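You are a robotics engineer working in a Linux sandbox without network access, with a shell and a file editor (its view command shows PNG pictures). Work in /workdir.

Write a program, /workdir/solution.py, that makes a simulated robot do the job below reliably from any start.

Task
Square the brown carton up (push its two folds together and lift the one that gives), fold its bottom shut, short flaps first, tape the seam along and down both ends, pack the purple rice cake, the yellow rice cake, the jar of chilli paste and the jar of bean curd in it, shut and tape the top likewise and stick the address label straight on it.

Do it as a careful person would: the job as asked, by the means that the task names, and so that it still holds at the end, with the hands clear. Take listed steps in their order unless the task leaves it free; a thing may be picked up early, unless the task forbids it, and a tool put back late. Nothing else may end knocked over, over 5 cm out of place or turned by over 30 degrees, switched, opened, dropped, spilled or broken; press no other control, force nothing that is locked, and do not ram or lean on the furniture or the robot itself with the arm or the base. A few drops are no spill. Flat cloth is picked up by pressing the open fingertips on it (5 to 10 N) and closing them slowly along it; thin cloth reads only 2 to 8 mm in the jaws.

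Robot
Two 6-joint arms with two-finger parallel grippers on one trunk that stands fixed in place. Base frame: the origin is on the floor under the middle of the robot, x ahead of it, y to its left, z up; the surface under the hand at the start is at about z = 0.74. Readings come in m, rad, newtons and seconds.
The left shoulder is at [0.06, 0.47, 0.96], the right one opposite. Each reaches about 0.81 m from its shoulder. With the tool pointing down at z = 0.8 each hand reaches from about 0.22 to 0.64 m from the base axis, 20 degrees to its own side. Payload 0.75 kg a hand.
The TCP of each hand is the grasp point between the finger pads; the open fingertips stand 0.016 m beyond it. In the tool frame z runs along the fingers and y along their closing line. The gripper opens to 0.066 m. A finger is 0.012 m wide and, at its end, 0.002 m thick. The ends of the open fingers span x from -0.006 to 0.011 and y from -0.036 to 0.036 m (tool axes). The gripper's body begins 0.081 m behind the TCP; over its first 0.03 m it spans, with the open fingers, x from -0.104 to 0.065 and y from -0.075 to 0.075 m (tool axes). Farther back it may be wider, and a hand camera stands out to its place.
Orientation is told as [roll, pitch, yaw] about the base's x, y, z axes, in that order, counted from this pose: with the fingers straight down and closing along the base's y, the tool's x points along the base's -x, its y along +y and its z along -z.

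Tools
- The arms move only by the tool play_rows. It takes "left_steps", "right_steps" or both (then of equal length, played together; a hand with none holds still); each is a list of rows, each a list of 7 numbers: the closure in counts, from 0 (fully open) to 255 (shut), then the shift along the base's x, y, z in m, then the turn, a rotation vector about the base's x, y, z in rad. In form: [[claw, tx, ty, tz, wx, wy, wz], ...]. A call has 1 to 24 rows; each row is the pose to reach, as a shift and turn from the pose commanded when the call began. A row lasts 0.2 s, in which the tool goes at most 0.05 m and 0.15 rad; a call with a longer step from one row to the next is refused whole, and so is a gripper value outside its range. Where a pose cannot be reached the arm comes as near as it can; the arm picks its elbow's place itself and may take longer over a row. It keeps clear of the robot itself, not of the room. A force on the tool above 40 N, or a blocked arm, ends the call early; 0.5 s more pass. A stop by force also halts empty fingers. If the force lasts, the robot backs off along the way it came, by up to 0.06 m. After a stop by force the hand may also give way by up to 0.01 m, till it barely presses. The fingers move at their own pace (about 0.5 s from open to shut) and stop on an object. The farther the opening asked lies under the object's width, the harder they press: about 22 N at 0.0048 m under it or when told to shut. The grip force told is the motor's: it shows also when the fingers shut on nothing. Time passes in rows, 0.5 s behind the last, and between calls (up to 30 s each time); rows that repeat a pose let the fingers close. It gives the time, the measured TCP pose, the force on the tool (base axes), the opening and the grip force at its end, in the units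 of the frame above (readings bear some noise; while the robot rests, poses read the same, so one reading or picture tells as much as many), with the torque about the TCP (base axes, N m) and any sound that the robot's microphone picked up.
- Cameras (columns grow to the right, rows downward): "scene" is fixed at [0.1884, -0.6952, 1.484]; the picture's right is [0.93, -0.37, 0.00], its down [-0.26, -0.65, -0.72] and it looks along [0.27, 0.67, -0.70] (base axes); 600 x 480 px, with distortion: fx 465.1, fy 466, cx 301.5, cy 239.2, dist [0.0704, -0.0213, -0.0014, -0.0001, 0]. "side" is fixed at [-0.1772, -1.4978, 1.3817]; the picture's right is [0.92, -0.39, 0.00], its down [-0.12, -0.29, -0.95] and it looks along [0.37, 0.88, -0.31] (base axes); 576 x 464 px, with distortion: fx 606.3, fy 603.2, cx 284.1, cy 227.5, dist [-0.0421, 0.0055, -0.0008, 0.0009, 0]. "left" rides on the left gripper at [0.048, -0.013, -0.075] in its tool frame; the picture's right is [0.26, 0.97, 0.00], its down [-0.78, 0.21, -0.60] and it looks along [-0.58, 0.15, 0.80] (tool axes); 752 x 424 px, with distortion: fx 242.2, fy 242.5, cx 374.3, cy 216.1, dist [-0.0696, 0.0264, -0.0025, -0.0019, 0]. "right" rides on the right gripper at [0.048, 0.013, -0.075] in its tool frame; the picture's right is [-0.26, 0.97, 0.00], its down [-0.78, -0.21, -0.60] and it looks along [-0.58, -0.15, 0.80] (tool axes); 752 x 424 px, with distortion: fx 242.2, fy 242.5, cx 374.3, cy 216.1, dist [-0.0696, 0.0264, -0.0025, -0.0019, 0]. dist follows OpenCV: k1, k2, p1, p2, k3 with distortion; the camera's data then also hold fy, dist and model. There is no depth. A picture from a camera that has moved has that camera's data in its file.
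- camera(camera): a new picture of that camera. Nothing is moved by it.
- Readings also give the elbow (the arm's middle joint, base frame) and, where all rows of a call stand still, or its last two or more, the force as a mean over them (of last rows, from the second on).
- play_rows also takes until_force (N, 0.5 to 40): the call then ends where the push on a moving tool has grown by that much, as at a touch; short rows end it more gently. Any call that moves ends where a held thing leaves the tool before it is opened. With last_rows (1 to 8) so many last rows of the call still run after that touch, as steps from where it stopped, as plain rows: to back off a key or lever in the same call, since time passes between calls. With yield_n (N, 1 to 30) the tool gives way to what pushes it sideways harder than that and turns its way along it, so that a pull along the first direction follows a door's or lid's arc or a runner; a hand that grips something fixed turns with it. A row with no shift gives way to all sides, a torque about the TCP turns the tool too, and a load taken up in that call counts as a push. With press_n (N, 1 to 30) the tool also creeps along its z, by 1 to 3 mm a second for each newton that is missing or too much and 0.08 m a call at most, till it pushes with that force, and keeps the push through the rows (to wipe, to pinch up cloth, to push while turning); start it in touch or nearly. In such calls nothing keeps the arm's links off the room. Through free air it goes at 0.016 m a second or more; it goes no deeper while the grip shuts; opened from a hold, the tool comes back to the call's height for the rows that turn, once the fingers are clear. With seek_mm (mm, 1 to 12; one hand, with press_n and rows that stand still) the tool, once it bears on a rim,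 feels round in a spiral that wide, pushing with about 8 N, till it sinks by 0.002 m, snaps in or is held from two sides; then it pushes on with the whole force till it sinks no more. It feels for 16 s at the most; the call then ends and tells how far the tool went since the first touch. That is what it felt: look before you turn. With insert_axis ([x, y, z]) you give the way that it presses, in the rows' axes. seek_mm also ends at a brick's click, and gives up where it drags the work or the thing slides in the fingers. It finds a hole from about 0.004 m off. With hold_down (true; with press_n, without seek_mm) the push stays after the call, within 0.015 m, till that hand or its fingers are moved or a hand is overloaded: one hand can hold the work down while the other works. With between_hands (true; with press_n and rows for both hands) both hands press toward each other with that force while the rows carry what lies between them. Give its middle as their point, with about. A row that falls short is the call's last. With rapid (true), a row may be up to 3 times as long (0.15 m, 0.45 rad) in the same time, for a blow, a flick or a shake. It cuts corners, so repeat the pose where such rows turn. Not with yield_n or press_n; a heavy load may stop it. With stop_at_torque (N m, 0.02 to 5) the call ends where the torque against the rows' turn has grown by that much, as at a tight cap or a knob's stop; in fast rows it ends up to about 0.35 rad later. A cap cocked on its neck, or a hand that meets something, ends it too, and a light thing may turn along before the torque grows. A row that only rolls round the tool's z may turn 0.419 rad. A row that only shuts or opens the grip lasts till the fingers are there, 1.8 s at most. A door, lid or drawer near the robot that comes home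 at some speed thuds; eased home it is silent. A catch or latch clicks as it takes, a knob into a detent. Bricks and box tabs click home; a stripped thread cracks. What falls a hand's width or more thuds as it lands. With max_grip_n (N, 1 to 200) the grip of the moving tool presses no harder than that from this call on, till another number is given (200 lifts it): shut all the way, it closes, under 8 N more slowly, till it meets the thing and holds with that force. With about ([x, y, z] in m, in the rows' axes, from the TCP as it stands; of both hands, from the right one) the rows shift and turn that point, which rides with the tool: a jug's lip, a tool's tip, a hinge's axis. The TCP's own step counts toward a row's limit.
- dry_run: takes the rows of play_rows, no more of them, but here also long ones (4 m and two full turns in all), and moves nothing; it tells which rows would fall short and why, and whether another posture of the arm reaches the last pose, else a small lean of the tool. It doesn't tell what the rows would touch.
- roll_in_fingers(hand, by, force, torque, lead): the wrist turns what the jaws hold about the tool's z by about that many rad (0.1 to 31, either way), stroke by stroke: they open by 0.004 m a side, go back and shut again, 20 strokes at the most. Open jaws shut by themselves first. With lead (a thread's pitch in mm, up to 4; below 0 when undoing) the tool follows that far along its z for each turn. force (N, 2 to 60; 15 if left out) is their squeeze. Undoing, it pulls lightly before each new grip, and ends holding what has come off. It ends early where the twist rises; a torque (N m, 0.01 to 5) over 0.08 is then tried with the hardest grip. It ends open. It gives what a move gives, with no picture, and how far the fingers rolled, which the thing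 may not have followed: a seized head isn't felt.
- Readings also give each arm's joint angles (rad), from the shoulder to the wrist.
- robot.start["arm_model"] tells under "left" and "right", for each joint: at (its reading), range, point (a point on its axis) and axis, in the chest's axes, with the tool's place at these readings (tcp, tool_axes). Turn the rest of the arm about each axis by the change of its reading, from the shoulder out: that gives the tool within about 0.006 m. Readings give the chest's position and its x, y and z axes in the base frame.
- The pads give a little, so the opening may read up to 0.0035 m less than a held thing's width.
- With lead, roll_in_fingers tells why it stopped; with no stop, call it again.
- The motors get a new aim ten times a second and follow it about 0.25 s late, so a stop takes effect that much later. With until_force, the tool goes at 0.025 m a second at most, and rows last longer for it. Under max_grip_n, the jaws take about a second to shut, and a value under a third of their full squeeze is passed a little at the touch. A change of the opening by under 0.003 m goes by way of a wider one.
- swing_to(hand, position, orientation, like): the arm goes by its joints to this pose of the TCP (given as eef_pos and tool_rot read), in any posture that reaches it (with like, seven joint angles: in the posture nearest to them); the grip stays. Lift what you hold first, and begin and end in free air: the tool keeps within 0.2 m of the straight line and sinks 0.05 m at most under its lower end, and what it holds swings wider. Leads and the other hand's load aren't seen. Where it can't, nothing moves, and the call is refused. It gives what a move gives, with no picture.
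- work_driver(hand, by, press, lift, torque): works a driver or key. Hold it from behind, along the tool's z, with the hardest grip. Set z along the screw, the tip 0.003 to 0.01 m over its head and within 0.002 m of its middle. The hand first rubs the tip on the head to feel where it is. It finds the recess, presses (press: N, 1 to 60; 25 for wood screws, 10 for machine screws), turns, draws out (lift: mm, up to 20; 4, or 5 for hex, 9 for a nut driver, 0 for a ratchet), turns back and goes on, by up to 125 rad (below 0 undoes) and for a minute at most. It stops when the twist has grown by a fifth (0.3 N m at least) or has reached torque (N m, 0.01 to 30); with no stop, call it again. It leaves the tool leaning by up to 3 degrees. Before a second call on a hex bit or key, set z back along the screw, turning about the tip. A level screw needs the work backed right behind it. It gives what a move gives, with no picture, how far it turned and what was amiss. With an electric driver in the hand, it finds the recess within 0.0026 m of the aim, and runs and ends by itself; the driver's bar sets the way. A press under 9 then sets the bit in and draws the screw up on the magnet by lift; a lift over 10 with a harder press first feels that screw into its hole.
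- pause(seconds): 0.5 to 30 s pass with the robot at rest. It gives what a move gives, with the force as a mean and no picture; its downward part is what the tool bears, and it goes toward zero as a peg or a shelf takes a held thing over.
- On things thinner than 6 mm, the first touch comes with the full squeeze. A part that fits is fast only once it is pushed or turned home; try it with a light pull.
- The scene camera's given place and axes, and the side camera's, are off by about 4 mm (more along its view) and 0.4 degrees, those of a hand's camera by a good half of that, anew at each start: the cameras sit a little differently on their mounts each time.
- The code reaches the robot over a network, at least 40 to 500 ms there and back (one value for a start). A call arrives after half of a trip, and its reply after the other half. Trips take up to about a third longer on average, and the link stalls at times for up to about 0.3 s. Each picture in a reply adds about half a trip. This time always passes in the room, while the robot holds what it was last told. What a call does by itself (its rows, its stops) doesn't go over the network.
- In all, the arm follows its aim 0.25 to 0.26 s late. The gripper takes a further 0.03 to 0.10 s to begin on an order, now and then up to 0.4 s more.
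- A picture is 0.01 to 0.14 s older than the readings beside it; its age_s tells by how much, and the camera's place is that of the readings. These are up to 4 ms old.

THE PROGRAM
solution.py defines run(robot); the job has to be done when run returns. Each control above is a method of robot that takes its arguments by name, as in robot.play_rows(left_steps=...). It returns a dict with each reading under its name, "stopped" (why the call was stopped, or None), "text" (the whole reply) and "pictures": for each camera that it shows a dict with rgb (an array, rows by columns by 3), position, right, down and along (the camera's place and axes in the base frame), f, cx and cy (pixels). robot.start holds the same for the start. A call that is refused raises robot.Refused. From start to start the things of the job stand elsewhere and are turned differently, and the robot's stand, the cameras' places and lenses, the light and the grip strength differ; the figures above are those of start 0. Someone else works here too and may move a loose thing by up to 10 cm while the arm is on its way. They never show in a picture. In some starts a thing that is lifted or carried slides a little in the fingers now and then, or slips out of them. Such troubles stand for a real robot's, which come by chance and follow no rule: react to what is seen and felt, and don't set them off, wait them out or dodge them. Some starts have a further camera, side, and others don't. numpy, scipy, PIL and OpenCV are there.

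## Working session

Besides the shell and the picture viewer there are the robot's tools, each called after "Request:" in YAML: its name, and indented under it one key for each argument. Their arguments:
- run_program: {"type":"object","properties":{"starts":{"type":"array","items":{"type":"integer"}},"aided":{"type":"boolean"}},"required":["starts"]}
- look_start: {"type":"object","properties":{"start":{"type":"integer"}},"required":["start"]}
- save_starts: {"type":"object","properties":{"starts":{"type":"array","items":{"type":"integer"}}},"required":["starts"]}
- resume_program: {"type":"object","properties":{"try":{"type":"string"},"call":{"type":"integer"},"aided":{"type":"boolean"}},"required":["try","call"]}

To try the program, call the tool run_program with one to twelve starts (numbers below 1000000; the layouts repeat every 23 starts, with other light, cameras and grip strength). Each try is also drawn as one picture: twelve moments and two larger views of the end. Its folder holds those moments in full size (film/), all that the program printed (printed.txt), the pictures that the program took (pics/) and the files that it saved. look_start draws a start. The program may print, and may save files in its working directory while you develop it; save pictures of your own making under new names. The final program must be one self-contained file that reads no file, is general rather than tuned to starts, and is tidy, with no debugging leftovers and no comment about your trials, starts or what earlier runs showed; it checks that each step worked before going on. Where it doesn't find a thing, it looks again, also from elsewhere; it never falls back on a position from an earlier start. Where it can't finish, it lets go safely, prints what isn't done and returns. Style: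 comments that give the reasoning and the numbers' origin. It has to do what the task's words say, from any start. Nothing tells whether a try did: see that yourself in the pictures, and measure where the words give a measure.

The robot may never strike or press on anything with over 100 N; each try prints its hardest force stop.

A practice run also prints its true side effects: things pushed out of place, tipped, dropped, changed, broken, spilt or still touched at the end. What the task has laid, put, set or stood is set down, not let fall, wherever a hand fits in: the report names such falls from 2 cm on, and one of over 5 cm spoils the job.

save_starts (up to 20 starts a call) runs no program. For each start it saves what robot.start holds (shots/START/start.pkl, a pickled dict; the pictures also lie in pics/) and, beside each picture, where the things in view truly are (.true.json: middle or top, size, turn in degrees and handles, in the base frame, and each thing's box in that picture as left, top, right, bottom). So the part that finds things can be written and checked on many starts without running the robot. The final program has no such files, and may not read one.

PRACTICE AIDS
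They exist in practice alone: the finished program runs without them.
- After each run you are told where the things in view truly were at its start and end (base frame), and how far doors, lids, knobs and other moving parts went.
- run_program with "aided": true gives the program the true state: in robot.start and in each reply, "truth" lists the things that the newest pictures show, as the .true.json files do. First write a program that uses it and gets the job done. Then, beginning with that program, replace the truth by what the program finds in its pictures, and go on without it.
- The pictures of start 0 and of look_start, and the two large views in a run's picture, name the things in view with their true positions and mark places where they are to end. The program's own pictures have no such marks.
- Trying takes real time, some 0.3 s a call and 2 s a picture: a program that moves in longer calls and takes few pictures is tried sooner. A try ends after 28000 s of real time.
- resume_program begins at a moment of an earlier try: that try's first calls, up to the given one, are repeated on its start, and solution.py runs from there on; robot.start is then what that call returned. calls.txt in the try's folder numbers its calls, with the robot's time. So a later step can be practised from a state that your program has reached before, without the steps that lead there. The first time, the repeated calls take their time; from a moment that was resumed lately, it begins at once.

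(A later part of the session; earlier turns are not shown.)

```bash
cd /workdir; cat src/core.py src/sight.py
```

```text
import copy
import itertools

import cv2
import numpy as np
from scipy.optimize import least_squares
from scipy.spatial import ConvexHull
from scipy.spatial.transform import Rotation

# ---------------------------------------------------------------- geometry

X, Y, Z = np.eye(3)
DOWN = np.diag([-1.0, 1.0, -1.0])       # the tool's axes at roll = pitch = yaw = 0


def vec(*values):
    return np.array(values, float)


def unit(v):
    return np.asarray(v, float) / np.linalg.norm(v)


def cos_sin(degrees):
    return np.cos(np.radians(degrees)), np.sin(np.radians(degrees))


def rot(v):
    return cv2.Rodrigues(np.asarray(v, float))[0]


def turn(axis, degrees):
    return rot(unit(axis) * np.radians(degrees))


def rotvec(R):
    return Rotation.from_matrix(R).as_rotvec()


def slerp(R0, R1, t):
    return rot(rotvec(R1 @ R0.T) * t) @ R0


def heading(v):
    return np.degrees(np.arctan2(v[1], v[0]))


def wrap(degrees, period=360):
    return (degrees + period / 2) % period - period / 2


def frame(z, x):
    """Tool axes with the fingers along z and the tool's x as near to x as may be."""
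    z = unit(z)
    x = unit(x - z * (x @ z))
    return np.column_stack([x, np.cross(z, x), z])


def lean(toward, degrees):
    """The direction that is tilted from straight down toward a level direction."""
    c, s = cos_sin(degrees)
    return toward * s - Z * c


class Failed(Exception):
    """A step did not work."""


class Slipped(Failed):
    """What a hand held has left it."""


# ---------------------------------------------------------------- the arms

# Link lengths and joint ranges as robot.start["arm_model"] gives them, without its idle third joint.
UPPER_ARM, FOREARM, HAND = vec(0.05955, 0, 0.3), 0.3, 0.1998
JOINT_LOW = vec(-3.054, -1.815, 0.035, -3.054, -1.833, -3.054)
JOINT_HIGH = vec(3.054, 1.222, 3.107, 3.054, 2.199, 3.054)
# Each joint is a spring (N m/rad) with a dead band from friction (rad), and sags under the weight
# (N) of the hand, the forearm and the upper arm: fitted to the joint readings under known loads.
STIFFNESS = vec(78, 265, 227, 55, 95, 20)
DEAD_BAND = vec(0.0038, 0.0105, 0.0095, 0.0035, 0.0033, 0.005)
LINK_WEIGHTS = vec(2.2, 8.0, 13.0)
FINGERTIP = vec(0, 0, 0.016)            # tool frame
FULL_OPENING = 0.066


class Way:
    """Where a hand is to be: the tool point `point` at `at`, pushing with the force `push`."""

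    def __init__(self, at, R, point=(0, 0, 0), push=(0, 0, 0), gap=None):
        self.R, self.point, self.push, self.gap = R, vec(*point), vec(*push), gap
        self.p = at - R @ self.point

    @property
    def at(self):
        return self.p + self.R @ self.point

    def moved(self, by=0, push=None, gap=None):
        return Way(self.at + by, self.R, self.point, self.push if push is None else push, gap)

    def toward(self, other, t):
        """The way point at the fraction t; the tool turns about the other's tool point."""
        start = self.p + self.R @ other.point
        return Way(start + (other.at - start) * t, slerp(self.R, other.R, t), other.point,
                   self.push + (other.push - self.push) * t, other.gap)


def listed(paths):
    """{arm: way point}, {arm: [way points]} or [{arm: way point}, ...] as {arm: [way points]}."""
    if isinstance(paths, list):
        return {arm: [ways[arm] for ways in paths] for arm in paths[0]}
    return {arm: [path] if isinstance(path, Way) else path for arm, path in paths.items()}


class Arm:
    """One arm's readings, its kinematics and what it must be told to stand at a way point."""

    def __init__(self, name, start):
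        self.name = name
        self.side = 1.0 if name == "left" else -1.0
        self.shoulder = vec(0.06, 0.47 * self.side, 0.96)
        self.empty()
        self.bias = np.zeros(6)                 # what the spring model misses, learnt on the way
        self.read(start)
        self.gap = FULL_OPENING
        self.rebase()
        # At rest the arm already hangs below its command by the sag.
        self.command = self.fk(self.q + self.sag(self.q, self.goal))[:2]
        self.slack, self.adrift = np.zeros(6), False

    def carry(self, weight, centre, points):
        """Take note of a load: its weight, its centre and the points that span it, in the tool frame."""
        self.load, self.carried = (weight, centre), np.column_stack([points, np.zeros(len(points))])

    def empty(self):
        self.carry(0.0, np.zeros(3), np.zeros((0, 3)))

    def read(self, reply):
        self.p = vec(*reply[self.name + "_eef_pos"])
        self.R = Rotation.from_euler("xyz", reply[self.name + "_tool_rot"]).as_matrix() @ DOWN
        self.force = vec(*reply[self.name + "_wrist_force"])
        self.torque = vec(*reply[self.name + "_wrist_torque"])
        self.width = reply[self.name + "_grip_width"]
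        joints = np.delete(reply[self.name + "_joint angles"], 2)
        self.q = self.nearest(self.p, self.R, joints, margin=-0.1)
        if self.q is None or np.abs(self.q - joints).max() > 0.05:
            self.q = joints

    def rebase(self):
        """After a stop the command lies near the measured pose; the next free move tells how near."""
        self.command, self.adrift = (self.p, self.R), True
        self.goal, self.q_goal = Way(self.p, self.R), self.q
        self.slack = np.clip(-self.sag(self.q, self.goal), -DEAD_BAND, DEAD_BAND)

    def point(self, local):
        return self.p + self.R @ local

    def behind(self):
        """By how much the hand has stayed behind its way point."""
        return self.goal.at - self.point(self.goal.point)

    def fk(self, q):
        """TCP, tool axes, the joints' places and the joints' axes."""
        s = -self.side
        R0 = rot(Z * s * q[0])
        R1 = R0 @ rot(Y * q[1])
        R2 = R1 @ rot(Y * q[2])
        R3 = R2 @ rot(Z * s * q[3])
        R = R3 @ rot(Y * q[4]) @ rot(Z * s * q[5])
        elbow = self.shoulder + R1 @ UPPER_ARM
        wrist = elbow + R2[:, 2] * FOREARM
        places = np.array([self.shoulder, self.shoulder, elbow, wrist, wrist, wrist])
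        axes = np.array([Z * s, R0[:, 1], R0[:, 1], R2[:, 2] * s, R3[:, 1], R[:, 2] * s])
        return wrist + R[:, 2] * HAND, R, places, axes

    def ik(self, p, R, margin=0.0):
        """The postures (elbow up, wrist bent either way) that reach the pose."""
        s = -self.side
        w = p - R[:, 2] * HAND - self.shoulder
        upper, offset = np.linalg.norm(UPPER_ARM), np.arctan2(UPPER_ARM[0], UPPER_ARM[2])
        c = (w @ w - upper ** 2 - FOREARM ** 2) / (2 * upper * FOREARM)
        if abs(c) > 1:
            return []
        bend, swing = np.arccos(c), np.arctan2(w[1], w[0])
        q1 = np.arctan2(np.hypot(w[0], w[1]), w[2]) - offset - np.arctan2(
            FOREARM * np.sin(bend), upper + FOREARM * c)
        M = (rot(Z * swing) @ rot(Y * (q1 + bend + offset))).T @ R
        postures = [vec(s * swing, q1, bend + offset, s * np.arctan2(k * M[1, 2], k * M[0, 2]),
                        k * np.arccos(np.clip(M[2, 2], -1, 1)), s * np.arctan2(k * M[2, 1], -k * M[2, 0]))
                    for k in (1, -1)]
        return [q for q in postures if np.all(q > JOINT_LOW + margin) and np.all(q < JOINT_HIGH - margin)]

    def nearest(self, p, R, like, margin=0.0):
        return min(self.ik(p, R, margin), key=lambda q: np.abs(q - like).sum(), default=None)

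    def posture(self, way, margin=0.0):
        """The posture with the wrist bent forward, which leaves its joints the most room."""
        for q in self.ik(way.p, way.R, margin):
            if q[4] > 1.5 * margin:
                return q
        raise Failed("the %s hand cannot reach %s" % (self.name, np.round(way.p, 3)))

    def sag(self, q, way):
        """How far the joints give under the arm's weight, the load and the push."""
        p, R, places, axes = self.fk(q)

        def torques(force, at):
            return np.einsum("ij,ij->i", np.cross(axes, at - places), force[None])

        hand, fore, upper = LINK_WEIGHTS
        moment = torques(Z * hand, p) + torques(way.push, p + R @ way.point)
        moment += torques(Z * self.load[0], p + R @ self.load[1])
        moment[:3] += torques(Z * (fore - hand), places[3])[:3]
        moment[:2] += torques(Z * (upper - fore), places[2])[:2]
        return moment / STIFFNESS

    def plan(self, ways):
        """For each way point its posture, the friction's state and the pose to command."""
        q, slack, plan = self.q_goal, self.slack, []
        for way in ways:
            new = self.nearest(way.p, way.R, q)
            # Near a straight wrist joints 4 and 6 may swing against each other; elsewhere a jump
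            # means that a joint has run out of its range.
            if new is None or np.abs(new - q).max() > (0.7 if abs(q[4]) > 0.3 else 2.0):
                raise Failed("the %s hand cannot reach %s" % (self.name, np.round(way.p, 3)))
            slack = np.clip(slack + 4 * (new - q), -DEAD_BAND, DEAD_BAND)
            q = new
            plan.append((way, q, slack, self.fk(q + slack + self.bias + self.sag(q, way))[:2]))
        return plan
from core import *

# ---------------------------------------------------------------- pictures

DARK, LIGHT, GREEN, BROWN, CREAM, ORANGE, YELLOW, RED, PURPLE, PRINT = range(10)
# Typical (log red/green, log blue/green) of each surface once the greys are balanced.
SHADES = [(LIGHT, 0, 0), (LIGHT, 0.08, 0.08), (GREEN, -0.23, -0.17), (BROWN, 0.2, -0.25), (BROWN, 0.23, -0.42),
          (CREAM, 0.04, -0.21), (ORANGE, 0.42, -0.55), (ORANGE, 0.39, -0.85), (YELLOW, 0.14, -0.78),
          (YELLOW, 0.19, -1.2), (RED, 0.75, -0.08), (RED, 1.1, -0.2), (PURPLE, 0.33, 0.33), (PRINT, -0.55, -0.45)]


def chroma(rgb):
    light = np.log(cv2.GaussianBlur(rgb.astype(np.float32), (0, 0), 0.8) + 4)
    return light[..., [0, 2]] - light[..., [1]], light[..., 1]


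def colour_cast(rgb):
    """The chroma of the picture's greys: walls, the robot and its fingers."""
    shade, light = chroma(rgb)
    shade, cast = shade[light > 3.6], np.zeros(2)
    for radius in (0.2, 0.12, 0.08):
        cast = np.median(shade[np.linalg.norm(shade - cast, axis=1) < radius], axis=0)
    return cast


def grow(mask, pixels):
    """The mask widened, or with a negative count narrowed, by so many pixels."""
    disc = cv2.getStructuringElement(cv2.MORPH_ELLIPSE, (2 * abs(pixels) + 1,) * 2)
    return (cv2.dilate if pixels > 0 else cv2.erode)(mask.astype(np.uint8), disc) > 0


def blobs(mask, least):
    """The mask's connected pieces of at least so many pixels, the largest first."""
    count, labels, stats, _ = cv2.connectedComponentsWithStats(mask.astype(np.uint8))
    return [labels == k for k in 1 + np.argsort(-stats[1:, 4]) if stats[k, 4] >= least]


class View:
    """A picture with its camera and the colour class of each pixel."""

    def __init__(self, picture, cast, arm=None):
        self.rgb, self.mount = picture["rgb"], arm or "scene"
        self.position = vec(*picture["position"])
        self.axes = np.array([picture["right"], picture["down"], picture["along"]], float)
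        self.lens = vec([picture["f"], 0, picture["cx"]], [0, picture.get("fy", picture["f"]), picture["cy"]], [0, 0, 1])
        self.dist = vec(*picture.get("dist", (0,) * 5))
        self.f = picture["f"]
        self.pivot = arm.p if arm else self.position
        shade, self.light = chroma(self.rgb)
        self.shade = shade - cast.astype(np.float32)
        gaps = [(self.shade[..., 0] - a) ** 2 + (self.shade[..., 1] - b) ** 2 for _, a, b in SHADES]
        self.colour = np.array([name for name, _, _ in SHADES])[np.argmin(gaps, axis=0)]
        self.colour[(self.light < 3.1) & (self.colour != RED) | (self.light < 4.5) & (self.colour == LIGHT)] = DARK

    def shows(self, *colours):
        return np.isin(self.colour, colours)

    def rays(self, pixels):
        flat = cv2.undistortPoints(np.array(pixels, float).reshape(-1, 1, 2), self.lens, self.dist)[:, 0]
        rays = np.column_stack([flat, np.ones(len(flat))]) @ self.axes
        return rays / np.linalg.norm(rays, axis=1, keepdims=True)

    def on_level(self, pixels, z):
        rays = self.rays(pixels)
        return self.position + rays * ((z - self.position[2]) / np.minimum(rays[:, 2], -1e-3))[:, None]

    def project(self, points):
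        """The pixels of the points; those behind the camera or far to its side land outside the picture."""
        local = (np.reshape(points, (-1, 3)) - self.position) @ self.axes.T
        x, y = (local[:, :2] / np.maximum(local[:, 2:], 1e-6)).T
        r2 = np.minimum(x * x + y * y, 4.0)
        k1, k2, p1, p2, _ = self.dist
        scale = 1 + k1 * r2 + k2 * r2 * r2
        flat = np.column_stack([x * scale + 2 * p1 * x * y + p2 * (r2 + 2 * x * x),
                                y * scale + 2 * p2 * x * y + p1 * (r2 + 2 * y * y)])
        return np.where(r2[:, None] < 4.0, flat * np.diag(self.lens)[:2] + self.lens[:2, 2], -1e4)

    def sample(self, image, points, outside=0):
        """The image's values at the points."""
        x, y = np.round(self.project(points)).astype(int).T
        inside = (x >= 0) & (y >= 0) & (x < image.shape[1]) & (y < image.shape[0])
        values = np.full((len(x), *image.shape[2:]), outside, image.dtype)
        values[inside] = image[y[inside], x[inside]]
        return values.reshape(np.shape(points)[:-1] + image.shape[2:])

    def corrected(self, error):
        """The same picture with its camera turned about the pivot and shifted."""
        view, R = copy.copy(self), rot(error[:3])
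        view.position, view.axes = self.pivot + error[3:] + R @ (self.position - self.pivot), self.axes @ R.T
        return view

    def outside(self, parts, rays):
        """By how many pixels each ray passes outside the convex parts; negative inside."""
        distance = np.full(len(rays), np.inf)
        for points in parts:
            faces = ConvexHull(np.vstack([points - self.position, np.zeros(3)])).equations
            sides = faces[np.abs(faces[:, 3]) < 1e-9, :3]
            if len(sides):
                distance = np.minimum(distance, (rays @ sides.T).max(axis=1))
        return np.minimum(distance, 1) * self.f

    def silhouette(self, parts, margin=0):
        """The pixels that the parts cover, widened by a margin in pixels."""
        height, width = self.colour.shape
        grid = np.stack(np.meshgrid(np.arange(1.5, width, 4), np.arange(1.5, height, 4)), axis=-1)
        distance = self.outside(parts, self.rays(grid)).reshape(grid.shape[:2])
        return cv2.resize(distance, None, fx=4, fy=4)[:height, :width] < margin

    def outline(self, mask, behind=(GREEN,), count=240):
        """Pixels along the mask's border, and which of them border on what can only lie behind the thing."""
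        to_mask, to_ground = (cv2.distanceTransform((~region).astype(np.uint8), cv2.DIST_L2, 5)
                              for region in (mask, grow(grow(self.shows(*behind) & ~mask, -1), 1)))
        # Blur leaves a fringe of mixed colour; the true edge runs along its middle.
        fringe = to_mask + to_ground < 6.5
        contours, _ = cv2.findContours((mask | fringe & (to_mask < to_ground)).astype(np.uint8),
                                       cv2.RETR_EXTERNAL, cv2.CHAIN_APPROX_NONE)
        pixels = np.vstack([contour[:, 0] for contour in contours] + [np.zeros((0, 2), int)])
        pixels = pixels[::len(pixels) // count + 1]
        return self, pixels, to_ground[pixels[:, 1], pixels[:, 0]] < 3.5


class Fit:
    """A model laid over its outlines in one or more pictures.

    shape(*values) gives the model as convex point sets. The values begin at `guess` and are expected
    within `spread` of it. Each camera's pose error is an unknown too, within what the task states;
    the result is told as the `trusted` arm's readings would tell it."""

    def __init__(self, shape, guess, spread, outlines, trusted=None):
        outlines = [outline for outline in outlines if len(outline[1]) > 8]
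        mounts = list(dict.fromkeys(view.mount for view, _, _ in outlines))
        scales = np.reshape([[0.05] * 3 + [0.0005 if mount is trusted else 0.004] * 2 + [0.004] if isinstance(mount, Arm)
                             else [0.005] * 6 for mount in mounts], (-1, 6))
        rays = [view.rays(pixels) for view, pixels, _ in outlines]
        owner = [mounts.index(view.mount) for view, _, _ in outlines]
        sure = np.concatenate([outline[2] for outline in outlines] + [np.zeros(0, bool)])
        guess, spread, size = vec(*guess), vec(*spread), len(guess)
        own = np.repeat(owner, [len(ray) for ray in rays])[:, None] == np.arange(len(mounts))

        def misses(x, nudge=0):
            """How far outside the model each border pixel lies; as such it is half a pixel inside."""
            parts, errors = shape(*(guess + x[:size] * spread)), (x[size:].reshape(-1, 6) + nudge) * scales
            return np.concatenate([view.corrected(errors[k]).outside(parts, ray @ rot(errors[k, :3]).T) + 0.6
                                   for (view, _, _), ray, k in zip(outlines, rays, owner)] + [np.zeros(0)])

        # Gauss-Newton steps in units of the spreads, with ever less weight on pixels that lie far off.
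        x, unknowns = np.zeros(size + scales.size), np.eye(size + scales.size)
        gap = misses(x)
        for tolerance in (16, 12, 8, 6, 4, 3, 2, 1.5, 1.5, 1.5) if outlines else ():
            by_value = np.array([misses(x + 0.01 * nudge) - gap for nudge in unknowns[:size]]).T
            by_error = np.array([misses(x, 0.01 * nudge) - gap for nudge in np.eye(6)]).T
            slopes = np.hstack([by_value, (own[:, :, None] * by_error[:, None]).reshape(len(gap), -1)]) / 0.01
            # A border on what may hide the thing only has to lie within it.
            weights = 0.36 * (sure | (gap > 0)) / (tolerance ** 2 + gap ** 2)
            x = x - np.linalg.solve(slopes.T * weights @ slopes + unknowns, slopes.T * weights @ gap + x)
            gap = misses(x)
        self.values = guess + x[:size] * spread
        self.parts = shape(*self.values)
        self.errors = dict(zip(mounts, x[size:].reshape(-1, 6) * scales))
        self.support = int((np.abs(gap[sure]) < 2.5).sum())
        self.agreement = self.support / max((sure | (gap > 2.5)).sum(), 1)

    def corrected(self, view):
        return view.corrected(self.errors.get(view.mount, np.zeros(6)))


# ---------------------------------------------------------------- shapes

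def box(centre, axes, size):
    signs = np.array(list(itertools.product((-0.5, 0.5), repeat=3)))
    return centre + (signs * size) @ np.transpose(axes)


def drum(centre, axes, rings):
    """A round body about the third axis, from its (height, radius) rings."""
    c, s = cos_sin(np.arange(0, 360, 15))
    return centre + np.vstack([np.column_stack([c * r, s * r, 0 * c + h]) for h, r in rings]) @ np.transpose(axes)
```

```bash
cd /workdir; cat src/room.py src/motion.py
```

```text
from sight import *

# Sizes in m, from the things' outlines in the pictures.
TABLE = 0.74
LENGTH, WIDTH, HEIGHT, FLAP, BOARD = 0.24, 0.17, 0.111, 0.086, 0.0035
FLAT = vec(LENGTH + WIDTH + 0.003, HEIGHT + 2 * FLAP, 0.01)
UPSIDE_DOWN, UPRIGHT = HEIGHT + FLAP, HEIGHT + BOARD      # the height of the rim above the table
JAR_RADIUS, JAR_HEIGHT = 0.026, 0.058
CAKE = vec(0.123, 0.05, 0.036)
LABEL, FEEDER = vec(0.114, 0.076, 0.001), vec(0.12, 0.112, 0.075)
# The gun's frame: x from the handle to the roller, y toward the blade, z up as it lies; the origin is
# in the middle of its outline, GUN_HEIGHT over the table.
GUN_HEIGHT = 0.029
HANDLE, ROLL, ROLLER, ROLLER_RADIUS = vec(-0.087, -0.0175, 0), vec(0.043, 0.0075, 0), vec(0.1415, -0.0505, 0), 0.012


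class Place:
    """A spot on the table with axes: u along the thing, v across it to the left."""

    def __init__(self, x, y, yaw):
        self.values, self.yaw = vec(x, y, yaw), yaw
        self.centre, self.axes = vec(x, y, TABLE), turn(Z, yaw)
        self.u, self.v = self.axes.T[:2]

    def at(self, u=0.0, v=0.0, z=0.0):
        return self.centre + self.axes @ vec(u, v, z)

    def local(self, points):
        return (points - self.centre) @ self.axes

    def moved(self, u=0.0, v=0.0, yaw=0.0):
        return Place(*self.at(u, v)[:2], self.yaw + yaw)

    def toward(self, other, t):
        return Place(*self.values + (other.values - self.values) * t)

    def near(self, other, distance, degrees):
        return np.linalg.norm(self.centre - other.centre) < distance and abs(wrap(self.yaw - other.yaw, 180)) < degrees

    def box(self, size, u=0.0, v=0.0, z=0.0):
        """A box that stands at the height z."""
        return box(self.at(u, v, z + size[2] / 2), self.axes, size)


def flat_shape(place):
    return [place.box(FLAT, z=0.004)]


def tube_shape(place, angle):
    """The carton on its side, its walls raised to the angle; the place is the middle of the lower wall."""
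    c, s = cos_sin(angle)
    return [vec(*[place.at(u + top * c, v, top * s + z) for u in (-LENGTH / 2 - 0.002, LENGTH / 2 + 0.002)
                  for v in (-FLAT[1] / 2, FLAT[1] / 2) for top, z in ((0, 0), (WIDTH, BOARD))])]


def carton_shape(place, rim, short=(), long=()):
    """The carton with the angles of its upper flaps (0 up, 90 shut), first the one at -u or -v."""
    parts = [place.box((LENGTH + BOARD, WIDTH + BOARD, rim))]
    for inward, half, size, hinge, angles in ((place.u, LENGTH / 2, WIDTH - 0.006, rim - 0.004, short),
                                              (place.v, WIDTH / 2, LENGTH - 0.002, rim, long)):
        for inward, angle in zip((inward, -inward), angles):
            along = -lean(-inward, angle)
            parts.append(box(place.at(z=hinge) - inward * half + along * FLAP / 2, frame(along, inward), (BOARD, size, FLAP)))
    return parts


def jar_shape(place):
    return [drum(place.centre, place.axes, ((0, 0.022), (0.005, JAR_RADIUS), (0.04, JAR_RADIUS), (JAR_HEIGHT, 0.025)))]


def cake_shape(place):
    """A pillow: rounded across, and thinner toward its ends."""
    c, s = cos_sin(np.arange(0, 360, 30))
    c, s = np.sign(c) * np.abs(c) ** 0.7, np.sign(s) * np.abs(s) ** 0.7
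    rings = [np.column_stack([0 * c + end * u, c * across, s * up]) for end in (-1, 1)
             for u, across, up in ((0.55, 1, 1), (0.85, 0.85, 0.7), (1, 0.45, 0.2))]
    return [place.at(z=CAKE[2] / 2) + np.vstack(rings) * CAKE / 2 @ place.axes.T]


def gun_parts():
    """Handle, roll, the tape from the roll round the roller, its tail, and the plate, in the gun's frame."""
    roll, roller = (drum(centre, np.eye(3), ((-0.024, radius), (0.024, radius)))
                    for centre, radius in ((ROLL, 0.055), (ROLLER, ROLLER_RADIUS)))
    web, tail = (np.vstack([roller, vec([x, y, -0.024], [x, y, 0.024])]) for x, y in ((0.092, 0.03), (0.134, -0.028)))
    plate = vec(*[(x, y, z) for x, y in ((-0.03, -0.03), (-0.03, 0.012), (0.15, -0.06), (0.135, -0.025))
                  for z in (-GUN_HEIGHT, -0.026)])
    return [box(HANDLE, np.eye(3), (0.133, 0.02, 0.031)), roll, web, tail, plate]


GUN = gun_parts()


def gun_shape(place):
    return [place.at(z=GUN_HEIGHT) + points @ place.axes.T for points in GUN]


def label_shape(place):
    return [place.box(LABEL, z=FEEDER[2] - LABEL[2] / 2)]


def feeder_shape(place):
    """The feeder with its label, whose middle is the place and whose free end points along -u."""
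    return [place.box(FEEDER, u=0.026), *label_shape(place)]


def leaflet_shape(place):
    """The stand behind the middle of its foot: 0.41 m wide, 0.3 m long and leaning back by 30 degrees."""
    return [vec(*[place.at(u, v, z) for u, z in ((0, 0), (0.15, 0.26), (0.17, 0)) for v in (-0.205, 0.205)])]


def separation(first, second):
    """How far apart two lists of convex parts are, at the least."""
    def beyond(part, points):
        faces = ConvexHull(part).equations
        return (points @ faces[:, :3].T + faces[:, 3]).min(axis=0).max()
    return min(max(beyond(a, b), beyond(b, a)) for a in first for b in second)


# Balls (x, y, z, radius) in the tool frame that cover the hand: its rail, its two cameras and its body.
HAND_BALLS = vec([0, -0.06, -0.1, 0.019], [0, 0.06, -0.1, 0.019], [0, -0.028, -0.105, 0.028], [0, 0.028, -0.105, 0.028],
                 [-0.087, 0, -0.116, 0.027], [-0.05, 0, -0.12, 0.02], [0.051, 0, -0.08, 0.02],
                 [0, 0, -0.14, 0.036], [0, 0, -0.2, 0.036])
# The same for a finger; its y counts from the pad.
FINGER_BALLS = vec([0.002, 0.002, 0.011, 0.006], [0, 0.005, -0.012, 0.009], [0, 0.008, -0.038, 0.015], [0, 0.01, -0.065, 0.02])
SLAB = box(vec(0, 0, 0.8575), np.eye(3), (0.41, 1.3, 0.055))      # the plate that carries both arms


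def arm_shape(arm):
    """Boxes round the fingers, the hand and the forearm."""
    p, R, places, _ = arm.fk(arm.q)
    elbow, wrist = places[2:4]
    return [box(p - R[:, 2] * 0.03, R, (0.03, 0.09, 0.09)), box(p + R @ vec(-0.02, 0, -0.145), R, (0.17, 0.15, 0.13)),
            box((elbow + wrist) / 2, frame(wrist - elbow, X + Z), (0.06, 0.06, FOREARM + 0.06))]


class Room:
    """What the arms have to keep clear of: convex parts by name."""

    def __init__(self):
        self.faces = {}
        self.put("slab", [SLAB])

    def plus(self, name, parts):
        """A copy of the room with one thing more, or in another place."""
        room = copy.copy(self)
        room.faces = dict(self.faces)
        room.put(name, parts)
        return room

    def put(self, name, parts):
        self.faces[name] = [ConvexHull(points).equations for points in parts]

    def drop(self, name):
        self.faces.pop(name, None)

    def distance(self, points, but=()):
        """How far each point is, at the least, from the nearest part."""
        return np.min([(points @ faces[:, :3].T + faces[:, 3]).max(axis=1)
                       for name, parts in self.faces.items() if name not in but for faces in parts], axis=0)

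    def clearance(self, arm, q, gap=None, but=()):
        """The least distance between the room and the forearm, the hand or what it carries."""
        p, R, places, _ = arm.fk(q)
        finger = FINGER_BALLS + vec(0, (arm.gap if gap is None else gap) / 2, 0, 0)
        balls = np.vstack([HAND_BALLS, finger, finger * vec(1, -1, 1, 1), arm.carried])
        points = np.vstack([p + balls[:, :3] @ R.T, np.linspace(places[3], places[2], 6)[1:]])
        distance = np.minimum(self.distance(points, but), points[:, 2] - TABLE + 0.02)
        return (distance - np.append(balls[:, 3], [0.032] * 5)).min()

    def room_for(self, arm, ways, but=()):
        """The least clearance at these way points; -1 if one is out of easy reach."""
        try:
            return min(self.clearance(arm, arm.posture(way, 0.12), way.gap, but) for way in ways)
        except Failed:
            return -1.0

    def route(self, arm, way, margin=0.03):
        """Postures from the arm's present one to the way point: up, across and down as far as needed."""
        start, end = arm.q_goal, arm.posture(way)

        def lifted(q, height):
            p, R, places, _ = arm.fk(q)
            wrist = places[3] + Z * height - arm.shoulder
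            room = np.sqrt(max(0.585 ** 2 - wrist[2] ** 2, 0)) / np.hypot(*wrist[:2])
            return arm.nearest(p + Z * height - wrist * vec(1, 1, 0) * max(1 - room, 0), R, q) if height else q

        def least(a, b):
            count = int(np.abs(b - a).max() / 0.06) + 2
            return min(self.clearance(arm, q) for q in np.linspace(a, b, count))

        def shortfall(a, b, *ends):
            """By how much the leg comes nearer to things than the margin, or than its fixed ends are."""
            return max(min([margin] + [self.clearance(arm, q) - 0.003 for q in ends]) - least(a, b), 0)

        heights = (0, 0.04, 0.08, 0.13, 0.19, 0.26)
        ups, downs = ([(h, top, shortfall(q, top, q)) for h in heights for top in [lifted(q, h)] if top is not None]
                      for q in (start, end))
        best = (np.inf, None)
        for (h0, q0, miss0), (h1, q1, miss1) in sorted(itertools.product(ups, downs), key=lambda pair: pair[0][0] + pair[1][0]):
            if miss0 + miss1 < best[0]:
                miss = miss0 + miss1 + shortfall(q0, q1, *[q for h, q in ((h0, q0), (h1, q1)) if not h])
                best = min(best, (miss + 0.002 * (h0 + h1) * (miss > 0), [start, q0, q1, end]), key=lambda entry: entry[0])
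        self.miss = best[0]
        return best[1]
from room import *

# ---------------------------------------------------------------- moving

class Robot:
    """Moves both arms through way points, with the joints' give and friction allowed for."""

    def __init__(self, robot):
        self.robot, self.room = robot, Room()
        self.left, self.right = Arm("left", robot.start), Arm("right", robot.start)
        self.arms = (self.left, self.right)

    def read(self, reply):
        for arm in self.arms:
            arm.read(reply)

    def move(self, paths, step=0.03, swing=0.1, hold=0, **options):
        """Play the paths, at most `step` m and `swing` rad a row.

        Returns False where the robot stopped the move."""
        paths = listed(paths)
        ways = {arm: [arm.goal] for arm in paths}
        for targets in zip(*paths.values()):
            pairs = [(ways[arm][-1], target) for arm, target in zip(paths, targets)]
            count = int(np.ceil(max(max(np.linalg.norm(b.p - a.p) / step, np.linalg.norm(rotvec(b.R @ a.R.T)) / swing,
                                        np.linalg.norm(b.push - a.push) / 5, 1) for a, b in pairs)))
            for arm, (a, b) in zip(paths, pairs):
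                ways[arm] += [a.toward(b, k / count) for k in range(1, count + 1)]
        plans = {arm: arm.plan(ways[arm][1:] + ways[arm][-1:] * hold) for arm in paths}
        rows = self.split_long_rows(plans)
        calls = -(-len(rows) // 24)
        for part in np.array_split(np.arange(len(rows)), calls):
            steps = {arm.name + "_steps": [] for arm in paths}
            for k in part:
                for arm, (way, _, _, (p, R)) in zip(paths, rows[k]):
                    arm.gap = arm.gap if way.gap is None else way.gap
                    steps[arm.name + "_steps"].append([float(value) for value in (
                        255 * (1 - arm.gap / FULL_OPENING), *(p - arm.command[0]), *rotvec(R @ arm.command[1].T))])
            reply = self.robot.play_rows(**steps, **options)
            self.read(reply)
            for arm, row in zip(paths, rows[part[-1]]):
                arm.goal, arm.q_goal, arm.slack, arm.command = row
            if reply["stopped"]:
                for arm in self.arms:
                    arm.rebase()
            for arm in self.arms:
                # Everything that is carried is at least 0.02 m thick.
                if arm.load[0] and arm.width < 0.008:
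                    arm.empty()
                    raise Slipped("the %s hand lost what it held" % arm.name)
            if reply["stopped"]:
                return False
        return True

    @staticmethod
    def split_long_rows(plans):
        """Rows for all arms, with further ones put in where the commands lie too far apart."""
        rows, before = [], [arm.command for arm in plans]
        for row in zip(*plans.values()):
            count = int(np.ceil(max(max(np.linalg.norm(p - p0) / 0.048, np.linalg.norm(rotvec(R @ R0.T)) / 0.145, 1)
                                    for (p0, R0), (_, _, _, (p, R)) in zip(before, row))))
            for t in np.arange(1, count + 1) / count:
                rows.append([(*state, (p0 + (p - p0) * t, slerp(R0, R, t)))
                             for (p0, R0), (*state, (p, R)) in zip(before, row)])
            before = [entry[3] for entry in row]
        return rows

    def go(self, paths, within=None, **options):
        """A move through free air; with `within` (m) it is corrected until it is that near."""
        paths = listed(paths)
        if not self.move(paths, **options):
            raise Failed("a hand met something on its way")
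        for arm in paths:
            if arm.adrift:
                p, R = arm.command
                arm.command, arm.adrift = (p + arm.p - arm.goal.p, arm.R @ arm.goal.R.T @ R), False
                self.move({arm: arm.goal})
        for _ in range(3 if within else 0):
            off = [arm for arm in paths if np.linalg.norm(arm.behind()) > within]
            if not off:
                break
            for arm in off:
                if np.linalg.norm(arm.p - arm.goal.p) > 0.016:
                    raise Failed("the %s hand is held up on its way" % arm.name)
                error = arm.q_goal - arm.q
                if abs(arm.q[4]) < 0.3:
                    error[[3, 5]] = 0
                # A joint that stopped short needs a longer lead; one that overshot leads the other way.
                short = error * arm.slack > 0
                arm.bias = np.clip(arm.bias + error * np.where(short, 1.0, 0.5), -0.02, 0.02)
                arm.q_goal = arm.q_goal - error
            self.move({arm: arm.goal for arm in off})

    def grip(self, arm, gap, **options):
        self.move({arm: arm.goal.moved(gap=gap)}, hold=2, **options)

    def travel(self, ways, pace=1.0):
        """A wide move, {arm: way point}, by the joints and over whatever stands in between."""
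        for arm in self.arms:
            if arm not in ways:
                self.room.put("other arm", arm_shape(arm))
        routes = {arm: self.room.route(arm, way) for arm, way in ways.items()}
        self.room.drop("other arm")
        paths = {arm: [] for arm in ways}
        for leg in range(3):
            count = int(np.ceil(max(np.abs(q[leg + 1] - q[leg]).max() for q in routes.values()) / 0.2))
            for arm, q in routes.items():
                paths[arm] += [Way(*arm.fk(between)[:2]) for between in np.linspace(q[leg], q[leg + 1], count + 1)[1:]]
                arm.bias = np.zeros(6)
        self.go({arm: paths[arm][:-1] + [way] for arm, way in ways.items()}, step=0.045 * pace, swing=0.14 * pace)

    def touch(self, directions, reach, stride=0.003, lag=0.004):
        """Feel forward, {arm: direction}, until each hand stays `lag` behind its way point.

        The hands end resting where they touched. Returns the arms that felt nothing."""
        free = dict(directions)
        for _ in range(int(reach / stride)):
            self.move({arm: arm.goal.moved(d * stride) for arm, d in free.items()})
            for arm, d in list(free.items()):
                behind = arm.behind() @ d
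                if behind > lag:
                    self.move({arm: arm.goal.moved(-d * behind, push=arm.goal.push + d)})
                    del free[arm]
            if not free:
                break
        return list(free)

    def withdraw(self):
        """Both hands stop pushing and come back along their fingers and up; empty ones open a little first."""
        def back(arm, distance, up):
            return Way(arm.p - arm.R[:, 2] * distance + Z * up, arm.R, gap=None if arm.load[0] else max(arm.gap, 0.03))

        for arm in self.arms:
            for paths in ([back(arm, 0, 0)] * 3, [back(arm, 0.03, 0.01), back(arm, 0.05, 0.06)]):
                try:
                    self.move({arm: paths}, step=0.015)
                except Failed:
                    break
```

```bash
cd /workdir; cat src/eyes.py src/goods.py
```

```text
from motion import *

# ---------------------------------------------------------------- finding things

CELL = 0.004
GRID = np.stack(np.meshgrid(np.arange(0.05, 0.95, CELL), np.arange(-0.8, 0.7, CELL), TABLE, indexing="ij"), -1)[:, :, 0]


def oblong(length, width, u0=0.0, v0=0.0, hollow=None):
    """A region in a thing's own axes; with `hollow` only a rim of that width."""
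    def region(u, v):
        depth = np.minimum(length / 2 - np.abs(u - u0), width / 2 - np.abs(v - v0))
        return (depth > 0) & (depth < (hollow or 1))
    return region


def ring(inner, outer, u0=0.0, v0=0.0):
    return lambda u, v: np.abs(np.hypot(u - u0, v - v0) - (inner + outer) / 2) <= (outer - inner) / 2


class Thing:
    """Something on the table: what it looks like and where it was last seen.

    Its patches (colours, height, region, weight) serve the search; its outline, in `colours`
    against what is `behind` it, serves the fit."""

    def __init__(self, name, shape, colours, patches, yaws=(0,), convex=True, behind=(GREEN,), face=None):
        self.name, self.shape, self.colours, self.patches, self.yaws = name, shape, colours, patches, yaws
        self.convex, self.behind, self.face = convex, behind, face or shape
        self.place = None

    def search(self, views, others=(), within=None):
        """The place at which the patches best match the pictures laid over the table, if any does.

        A pixel counts for a patch where it has the patch's colour, and against it where the table shows."""
        free = [~view.silhouette(others, 2) if others else True for view in views]
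        maps = []
        for colours, height, _, _ in self.patches:
            votes = np.array([view.sample((view.shows(*colours) & clear) * 1 - (view.shows(GREEN) & (GREEN not in colours)),
                                          GRID + Z * height) for view, clear in zip(views, free)])
            voters = len(views) if GREEN in colours else np.maximum(np.abs(votes).sum(axis=0), 1)
            maps.append((votes.sum(axis=0) / voters).astype(np.float32))
        near = np.linalg.norm(GRID - self.place.centre, axis=2) < within if within else True
        steps = np.arange(-66, 67) * CELL
        offsets = np.stack(np.meshgrid(steps, steps, 0.0, indexing="ij"), -1)[:, :, 0]
        best, place = 0.0, None
        for yaw in self.yaws:
            u, v, _ = np.moveaxis(offsets @ turn(Z, yaw), -1, 0)
            scores = []
            for evidence, (_, _, region, weight) in zip(maps, self.patches):
                kernel = region(u, v).astype(np.float32)
                scores.append(cv2.filter2D(evidence, -1, kernel / kernel.sum(), borderType=cv2.BORDER_CONSTANT) * weight)
            # The first patch has to be there: at least a quarter of it.
            score = np.where(near & (scores[0] > 0.25 * self.patches[0][3]), sum(scores), 0)
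            if score.max() > best:
                best, place = score.max(), Place(*GRID.reshape(-1, 3)[score.argmax(), :2], yaw)
        return place

    def fit(self, views, place, others=(), trusted=None):
        outlines = outlines_of(views, self.face(place), self.colours, others, self.convex, self.behind)
        return Fit(lambda *values: self.face(Place(*values)), place.values, (0.02, 0.02, 15), outlines, trusted)


def outlines_of(views, parts, colours, others=(), convex=False, behind=(GREEN,)):
    """In each picture the border of the coloured pieces that lie mostly where the parts are expected."""
    outlines = []
    for view in views:
        distance = np.linalg.norm(np.vstack(parts).mean(axis=0) - view.position)
        expected = view.silhouette(parts, 0.015 * view.f / distance)
        mask = view.shows(*colours) & ~(view.silhouette(others, 2) if others else np.False_)
        # Closing joins across creases and gaps; opening takes off the fringes of other things.
        pieces = [piece for piece in blobs(grow(grow(grow(grow(mask, -1), 3), -4), 2), 25)
                  if (piece & expected).sum() > 0.6 * piece.sum()]
        if pieces:
            mask = grow(np.any(pieces, axis=0), 1) & mask | np.any(pieces, axis=0)
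            if convex:
                hull = cv2.convexHull(np.argwhere(mask)[:, ::-1].astype(np.int32))
                mask = cv2.fillConvexPoly(np.zeros(mask.shape, np.uint8), hull, 1) > 0
            outlines.append(view.outline(mask, behind))
    return outlines


def cake(name, colour):
    """A band of print runs round its middle, so the ends count most."""
    return Thing(name, cake_shape, (colour,), [((colour,), 0.022, oblong(0.112, 0.04), 0.5),
                                               ((colour,), 0.022, oblong(0.026, 0.036, 0.043), 0.5),
                                               ((colour,), 0.022, oblong(0.026, 0.036, -0.043), 0.5),
                                               ((GREEN,), 0.015, oblong(0.16, 0.09, hollow=0.012), 0.3)], range(-90, 90, 10))


def jar(name, colour):
    return Thing(name, jar_shape, (colour,), [((colour,), JAR_HEIGHT, ring(0, 0.021), 1),
                                              ((GREEN,), JAR_HEIGHT, ring(0.03, 0.04), 0.5)])


def things_of_the_job():
    """In the order of the search: what is found first hides its colours from the later ones."""
    return [
        Thing("flat carton", flat_shape, (BROWN,), [((BROWN,), 0.012, oblong(0.4, 0.27), 1),
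                                                    ((GREEN,), 0.005, oblong(0.46, 0.33, hollow=0.02), 0.5)],
              range(-135, -44, 5)),
        Thing("tape gun", gun_shape, (RED, ORANGE), [((ORANGE,), 0.053, ring(0.04, 0.053, *ROLL[:2]), 1),
                                                     ((RED,), 0.053, ring(0, 0.034, *ROLL[:2]), 1),
                                                     ((RED,), 0.04, oblong(0.125, 0.018, *HANDLE[:2]), 1)],
              range(-180, 180, 6), convex=False),
        cake("purple rice cake", PURPLE), cake("yellow rice cake", YELLOW),
        jar("jar of chilli paste", RED), jar("jar of bean curd", YELLOW),
        Thing("leaflet", leaflet_shape, (), [((LIGHT,), 0.015, oblong(0.03, 0.39, 0.02), 1),
                                             ((GREEN,), 0, oblong(0.03, 0.41, -0.02), 1),
                                             ((CREAM, BROWN), 0.13, oblong(0.08, 0.39, 0.08), 3)], range(-40, 41, 4)),
        Thing("label feeder", feeder_shape, (LIGHT,), [((LIGHT,), FEEDER[2], oblong(0.108, 0.07), 1),
                                                       ((DARK,), FEEDER[2], oblong(0.115, 0.108, 0.026, hollow=0.014), 1),
                                                       ((GREEN,), 0.04, oblong(0.23, 0.2, 0.015, hollow=0.02), 0.7)],
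              range(-60, 61, 6), convex=False, behind=(GREEN, DARK), face=label_shape)]


def gaze(arm, target, toward, pitch, distance):
    """A way point from which the hand's camera has the target in the clear strip beside the fingers."""
    toward = unit(toward * vec(1, 1, 0))
    point = vec(0.048, -0.013 * arm.side, -0.075) + vec(-0.3, 0.12 * arm.side, 1) * (distance + 0.075)
    return Way(target, frame(lean(toward, pitch), -toward), point, gap=FULL_OPENING)


class Carton:
    """The squared carton: its place, the height of its rim and the angles of its upper flaps."""

    def __init__(self, place, rim):
        self.place, self.rim, self.short, self.long = place, rim, (0, 0), (0, 0)

    def shape(self, x, y, yaw, *angles):
        return carton_shape(Place(x, y, yaw), self.rim, angles[:2], angles[2:])

    @property
    def values(self):
        return vec(*self.place.values, *self.short, *self.long)

    def at(self, u=0.0, v=0.0, z=0.0):
        """A point counted from the middle of the rim."""
        return self.place.at(u, v, self.rim + z)


class Worker(Robot):
    """The robot with its cameras and what it knows of the things."""

    def __init__(self, robot):
        super().__init__(robot)
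        self.casts = {name: colour_cast(picture["rgb"]) for name, picture in robot.start["pictures"].items()}
        self.scene_error = np.zeros(6)
        self.things = {thing.name: thing for thing in things_of_the_job()}
        self.flat, self.gun, self.feeder = (self.things[name] for name in ("flat carton", "tape gun", "label feeder"))
        self.goods = [thing for name, thing in self.things.items() if "cake" in name or "jar" in name]
        self.table = self.carton = self.plan = None

    def view(self, name, arm=None):
        return View(self.robot.camera(camera=name)["pictures"][name], self.casts[name], arm)

    def look(self, *arms):
        """Pictures from the scene camera and from these hands."""
        return [self.view("scene").corrected(self.scene_error)] + [self.view(arm.name, arm) for arm in arms]

    def note(self, thing, place):
        thing.place = place
        if place:
            self.room.put(thing.name, thing.shape(place))
        else:
            self.room.drop(thing.name)

    def alike(self, thing):
        """The parts of other things that could be mistaken for this one."""
        colours = set(thing.patches[0][0] + thing.colours) if thing.colours else {BROWN}
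        return [part for other in self.things.values() if other is not thing and other.place
                and colours & set(other.colours) for part in other.shape(other.place)]

    def find(self, thing, views, within=None, trusted=None):
        """Search the pictures for the thing and fit its outline. Returns the fit, or None if it doesn't show."""
        others = self.alike(thing)
        place = thing.search(views, others, within)
        if place is None:
            return None
        if thing.colours:
            fit = thing.fit(views, place, others, trusted)
            if fit.support < 25 or fit.agreement < 0.5:
                return None
            place = Place(*fit.values)
        self.note(thing, place)
        return fit if thing.colours else True

    def survey(self):
        """Look over the table, from further poses until everything has been found."""
        views = [View(self.robot.start["pictures"]["scene"], self.casts["scene"])]
        for count, (x, y, pitch, yaw) in enumerate(((0.27, 0.16, -3, -15), (0.33, 0.37, -3, -20), (0.42, 0.25, -12, 0),
                                                    (0.3, 0.15, 10, 30), (0.4, 0.45, 15, -45))):
            self.travel({arm: Way(vec(x, y * arm.side, 1.13), turn(Z, yaw * arm.side) @ turn(Y, -pitch) @ DOWN, gap=FULL_OPENING)
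                         for arm in self.arms})
            views += [self.view(arm.name, arm) for arm in self.arms]
            views += [self.view("scene")] if count % 2 else []
            fit = count and self.find(self.flat, views)
            if not fit:
                continue
            # The large carton shows how each camera is off, so the small things agree between the pictures.
            aligned = [fit.corrected(view) for view in views]
            self.scene_error = fit.errors.get("scene", self.scene_error)
            for thing in self.things.values():
                if thing is not self.flat:
                    self.note(thing, None)
            missing = [thing.name for thing in self.things.values() if thing is not self.flat and not self.find(thing, aligned)]
            if set(missing) <= {"leaflet"}:
                green = blobs(grow(np.any([view.sample(view.shows(GREEN), GRID, False) for view in aligned], axis=0), -2), 1000)
                self.table = ConvexHull(GRID[np.any(green, axis=0)][:, :2]).equations
                return
        raise Failed("not everything was found on the table")

    def on_table(self, points):
        """How far the outermost point lies within the table's edge."""
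        return -(points[:, :2] @ self.table[:, :2].T + self.table[:, 2]).max()

    def find_again(self, thing, arm):
        """Look for a thing that is not where it was: round its last place first, then over the whole table."""
        for x, y, within in ((*thing.place.centre[:2], 0.18), (0.4, 0.3 * arm.side, None), (0.55, 0.1 * arm.side, None),
                             (0.3, 0.05 * arm.side, None)):
            target = vec(np.clip(x, 0.3, 0.58), y, TABLE)
            self.travel({arm: gaze(arm, target, target - arm.shoulder, 5, 0.3)})
            if self.find(thing, self.look(arm), within):
                return
        raise Failed("the %s is nowhere to be seen" % thing.name)

    def stand_back(self, target):
        """Both hands go where their cameras see the target from either side; returns the pictures."""
        self.travel({arm: gaze(arm, target, X * 0.5 - Y * arm.side, 20, 0.27) for arm in self.arms})
        return self.look(*self.arms)

    def rest(self, *arms):
        self.travel({arm: Way(vec(0.3, 0.4 * arm.side, 1.08), DOWN, gap=FULL_OPENING) for arm in arms})

    def fit_carton(self, views, shape, guess, spread, trusted=None):
        """Fit a shape of the carton; if it isn't where it was, search from places round about."""
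        gun = gun_shape(self.gun.place) if self.gun.place else ()
        best = None
        for dx, dy in ((0, 0), (0.06, 0), (-0.06, 0), (0, 0.06), (0, -0.06)):
            start = vec(guess[0] + dx, guess[1] + dy, *guess[2:])
            fit = Fit(shape, start, spread, outlines_of(views, shape(*start), (BROWN, ORANGE), gun), trusted)
            best = max(best or fit, fit, key=lambda fit: fit.support)
            if best.support > 60 and best.agreement > 0.7:
                break
        if best.support < 40 or best.agreement < 0.5:
            raise Failed("the carton does not look as it should")
        self.room.put("carton", best.parts)
        return best

    def expect(self, **changes):
        """Take note of what has been done to the carton."""
        vars(self.carton).update(changes)
        self.room.put("carton", self.carton.shape(*self.carton.values))

    def see_carton(self, views=None, trusted=None):
        """Measure the carton's place and flaps; without pictures given, from poses that suit."""
        carton = self.carton
        if views is None:
            views = self.stand_back(carton.at(z=-0.02))
        fit = self.fit_carton(views, carton.shape, carton.values, (0.02, 0.02, 5, 8, 8, 8, 8), trusted)
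        carton.place, carton.short, carton.long = Place(*fit.values[:3]), fit.values[3:5], fit.values[5:]
        return fit
from eyes import *

# ---------------------------------------------------------------- where the work is done


class Plan:
    """The carton's places during the job.

    They lie where both arms reach with bent wrists, and as far to the right as the feeder demands.
    For taping the seam runs at a slant, so that the gun passes the arms' plate at its near end."""

    def __init__(self, w):
        feeder, gun = feeder_shape(w.feeder.place), gun_shape(w.gun.place)
        self.gun = w.gun.place

        def first_clear(places, margin):
            gaps = [min(separation([place.box((LENGTH, WIDTH, UPSIDE_DOWN))], feeder), margin) for place in places]
            return places[int(np.argmax(gaps))]

        def flat_fits(place):
            """A finger has to get in beside each fold; moving the carton less is better."""
            return (min(separation(flat_shape(place), gun) - 0.05, separation(flat_shape(place), feeder) - 0.045, 0)
                    - 0.05 * abs(place.centre[1] + 0.13))

        shifts = np.arange(0, 0.071, 0.005)
        self.flat = max((Place(0.43, y, -90) for y in np.arange(-0.22, -0.07, 0.005)), key=flat_fits)
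        self.squared = first_clear([Place(0.43, -0.12 - shift, -90) for shift in shifts], 0.135)
        self.standing = first_clear([Place(0.39, -0.08 - shift, -90) for shift in shifts], 0.06)
        self.taping = first_clear([Place(0.4, -0.08 - shift, -30) for shift in shifts], 0.08)
        self.packing = first_clear([Place(0.4 - shift / 3, -0.025 - shift, -32 - 150 * shift) for shift in shifts], 0.05)

    def kept_free(self, flat):
        """The space that the carton and the left hand beside it need, the flat carton's way included."""
        return [np.vstack(flat_shape(flat) + flat_shape(self.flat)), self.flat.box((0.08, 0.09, 0.1), u=-FLAT[0] / 2),
                self.squared.box((0.24, 0.12, 0.1), u=-LENGTH / 2), self.standing.box((LENGTH + 0.04, WIDTH + 0.04, 0.1)),
                *(place.box((LENGTH + 0.04, WIDTH + 0.05, 0.1)) for place in (self.taping, self.packing))]


# ---------------------------------------------------------------- the goods

def is_jar(thing):
    return thing.shape is jar_shape


class Grasp:
    """The left hand's fingers astride one of the goods, leaning by `pitch` toward the heading `yaw`."""

    def __init__(self, thing, place, yaw, pitch):
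        self.yaw, self.pitch = yaw, pitch
        toward = turn(Z, yaw) @ X
        # A cake is held beyond its middle, so that the hand stays clear of the carton's near end.
        at = place.at(z=0.04) if is_jar(thing) else place.at(z=0.021) + toward * 0.012
        self.way = Way(at, frame(lean(toward, pitch), -toward), gap=FULL_OPENING)

    def back(self, distance):
        return self.way.moved(-self.way.R[:, 2] * distance, gap=FULL_OPENING)


def packing_pitch(thing):
    """The lean that lets the hand's body pass over the carton's flaps while the thing stands level in it."""
    return 30 if is_jar(thing) else 15


def best_grasp(w, room, thing, place, pitches):
    """The grasp with the most room round the hand, and that room."""
    outward = heading(place.centre - w.left.shoulder)
    best = (-np.inf, None, -1.0)
    for pitch in pitches:
        for yaw in outward + np.arange(-120, 121, 15) if is_jar(thing) else (place.yaw, place.yaw + 180):
            grasp = Grasp(thing, place, yaw, pitch)
            ways = [grasp.back(distance) for distance in (0, 0.03, 0.07)] + [grasp.way.moved(Z * 0.05)]
            clear = room.room_for(w.left, ways, [thing.name])
            score = min(clear, 0.015) - 1e-5 * abs(wrap(yaw - outward)) - 1e-4 * abs(pitch - pitches[0])
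            best = max(best, (score, grasp, clear), key=lambda entry: entry[0])
    return best[1:]


def pick(w, thing, pitches):
    """Take one of the goods, after a last look from just in front of it. Returns the grasp."""
    left = w.left
    for _ in range(5):
        planned = thing.place
        grasp, clear = best_grasp(w, w.room, thing, planned, pitches)
        if clear < -0.004:
            raise Failed("the fingers have no room round the %s" % thing.name)
        w.travel({left: grasp.back(0.07)})
        if not w.find(thing, [w.view("left", left)], 0.05, left):
            w.find_again(thing, left)
            continue
        if not thing.place.near(planned, 0.025, 180 if is_jar(thing) else 15):
            continue
        turned = 0 if is_jar(thing) else wrap(thing.place.yaw - planned.yaw, 180)
        grasp = Grasp(thing, thing.place, grasp.yaw + turned, grasp.pitch)
        w.go({left: grasp.back(0.05)}, within=0.002)
        if w.move({left: grasp.way}, step=0.015) and left.behind() @ grasp.way.R[:, 2] < 0.01:
            w.grip(left, 0.0)
            if 0.042 < left.width < 0.058:
                points = (thing.shape(thing.place)[0][::3] - grasp.way.p) @ grasp.way.R
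                left.carry(2.2, points.mean(axis=0), points)
                w.room.drop(thing.name)
                w.go({left: grasp.way.moved(Z * 0.05)}, step=0.02)
                return grasp
            w.grip(left, FULL_OPENING)
        w.go({left: grasp.back(0.07)})
    raise Failed("the %s could not be gripped" % thing.name)


def free_spot(w, thing, pitch):
    """A place on the table, out of the way, from which the thing can be packed later; and the grasp there."""
    busy = w.plan.kept_free(w.flat.place or w.plan.flat)
    others = [part for other in (*w.goods, w.feeder) if other is not thing and other.place for part in other.shape(other.place)]
    crowd = Room().plus("others", others).plus("work", busy)
    later = w.room.plus("carton", carton_shape(w.plan.packing, UPRIGHT, (0, 0), (-30, -30)))
    spots = []
    for x, y, yaw in itertools.product(np.arange(0.3, 0.63, 0.02), np.arange(0.14, 0.62, 0.02), (0,) if is_jar(thing) else (0, -45, -90, 45)):
        place = Place(x, y, yaw)
        points = thing.shape(place)[0]
        if w.on_table(points) > 0.03:
            spots.append((min(crowd.distance(points).min(), 0.045) - 0.03 * np.hypot(x - 0.42, y - 0.3), place))
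    for _, place in sorted(spots, key=lambda spot: -spot[0])[:60]:
        grasp, clear = best_grasp(w, w.room, thing, place, (pitch,))
        if min(clear, best_grasp(w, later, thing, place, (packing_pitch(thing),))[1]) > 0.012:
            return place, grasp
    raise Failed("there is no room to set the %s down" % thing.name)


def set_aside(w, thing, pitch):
    """Set what the left hand holds down on a free spot."""
    left = w.left
    place, grasp = free_spot(w, thing, pitch)
    w.travel({left: grasp.way.moved(Z * 0.05)}, pace=0.7)
    w.move({left: grasp.way.moved(-Z * 0.001)}, step=0.012)
    left.empty()
    w.grip(left, FULL_OPENING)
    w.note(thing, place)
    w.go({left: grasp.back(0.07)})


def move_aside(w, thing):
    first = packing_pitch(thing)
    set_aside(w, thing, pick(w, thing, (first, 15, 0, -15, -30)).pitch)


def clear_the_place(w):
    """Goods that stand where the carton will be worked on go further left, those with the most room first."""
    w.plan = w.plan or Plan(w)
    busy = w.plan.kept_free(w.flat.place)
    for _ in range(2 * len(w.goods)):
        in_the_way = [thing for thing in w.goods if separation(thing.shape(thing.place), busy) < 0.008]
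        if not in_the_way:
            return
        move_aside(w, max(in_the_way, key=lambda thing: best_grasp(w, w.room, thing, thing.place, (15, -15))[1]))
    raise Failed("the goods could not be cleared away")
```

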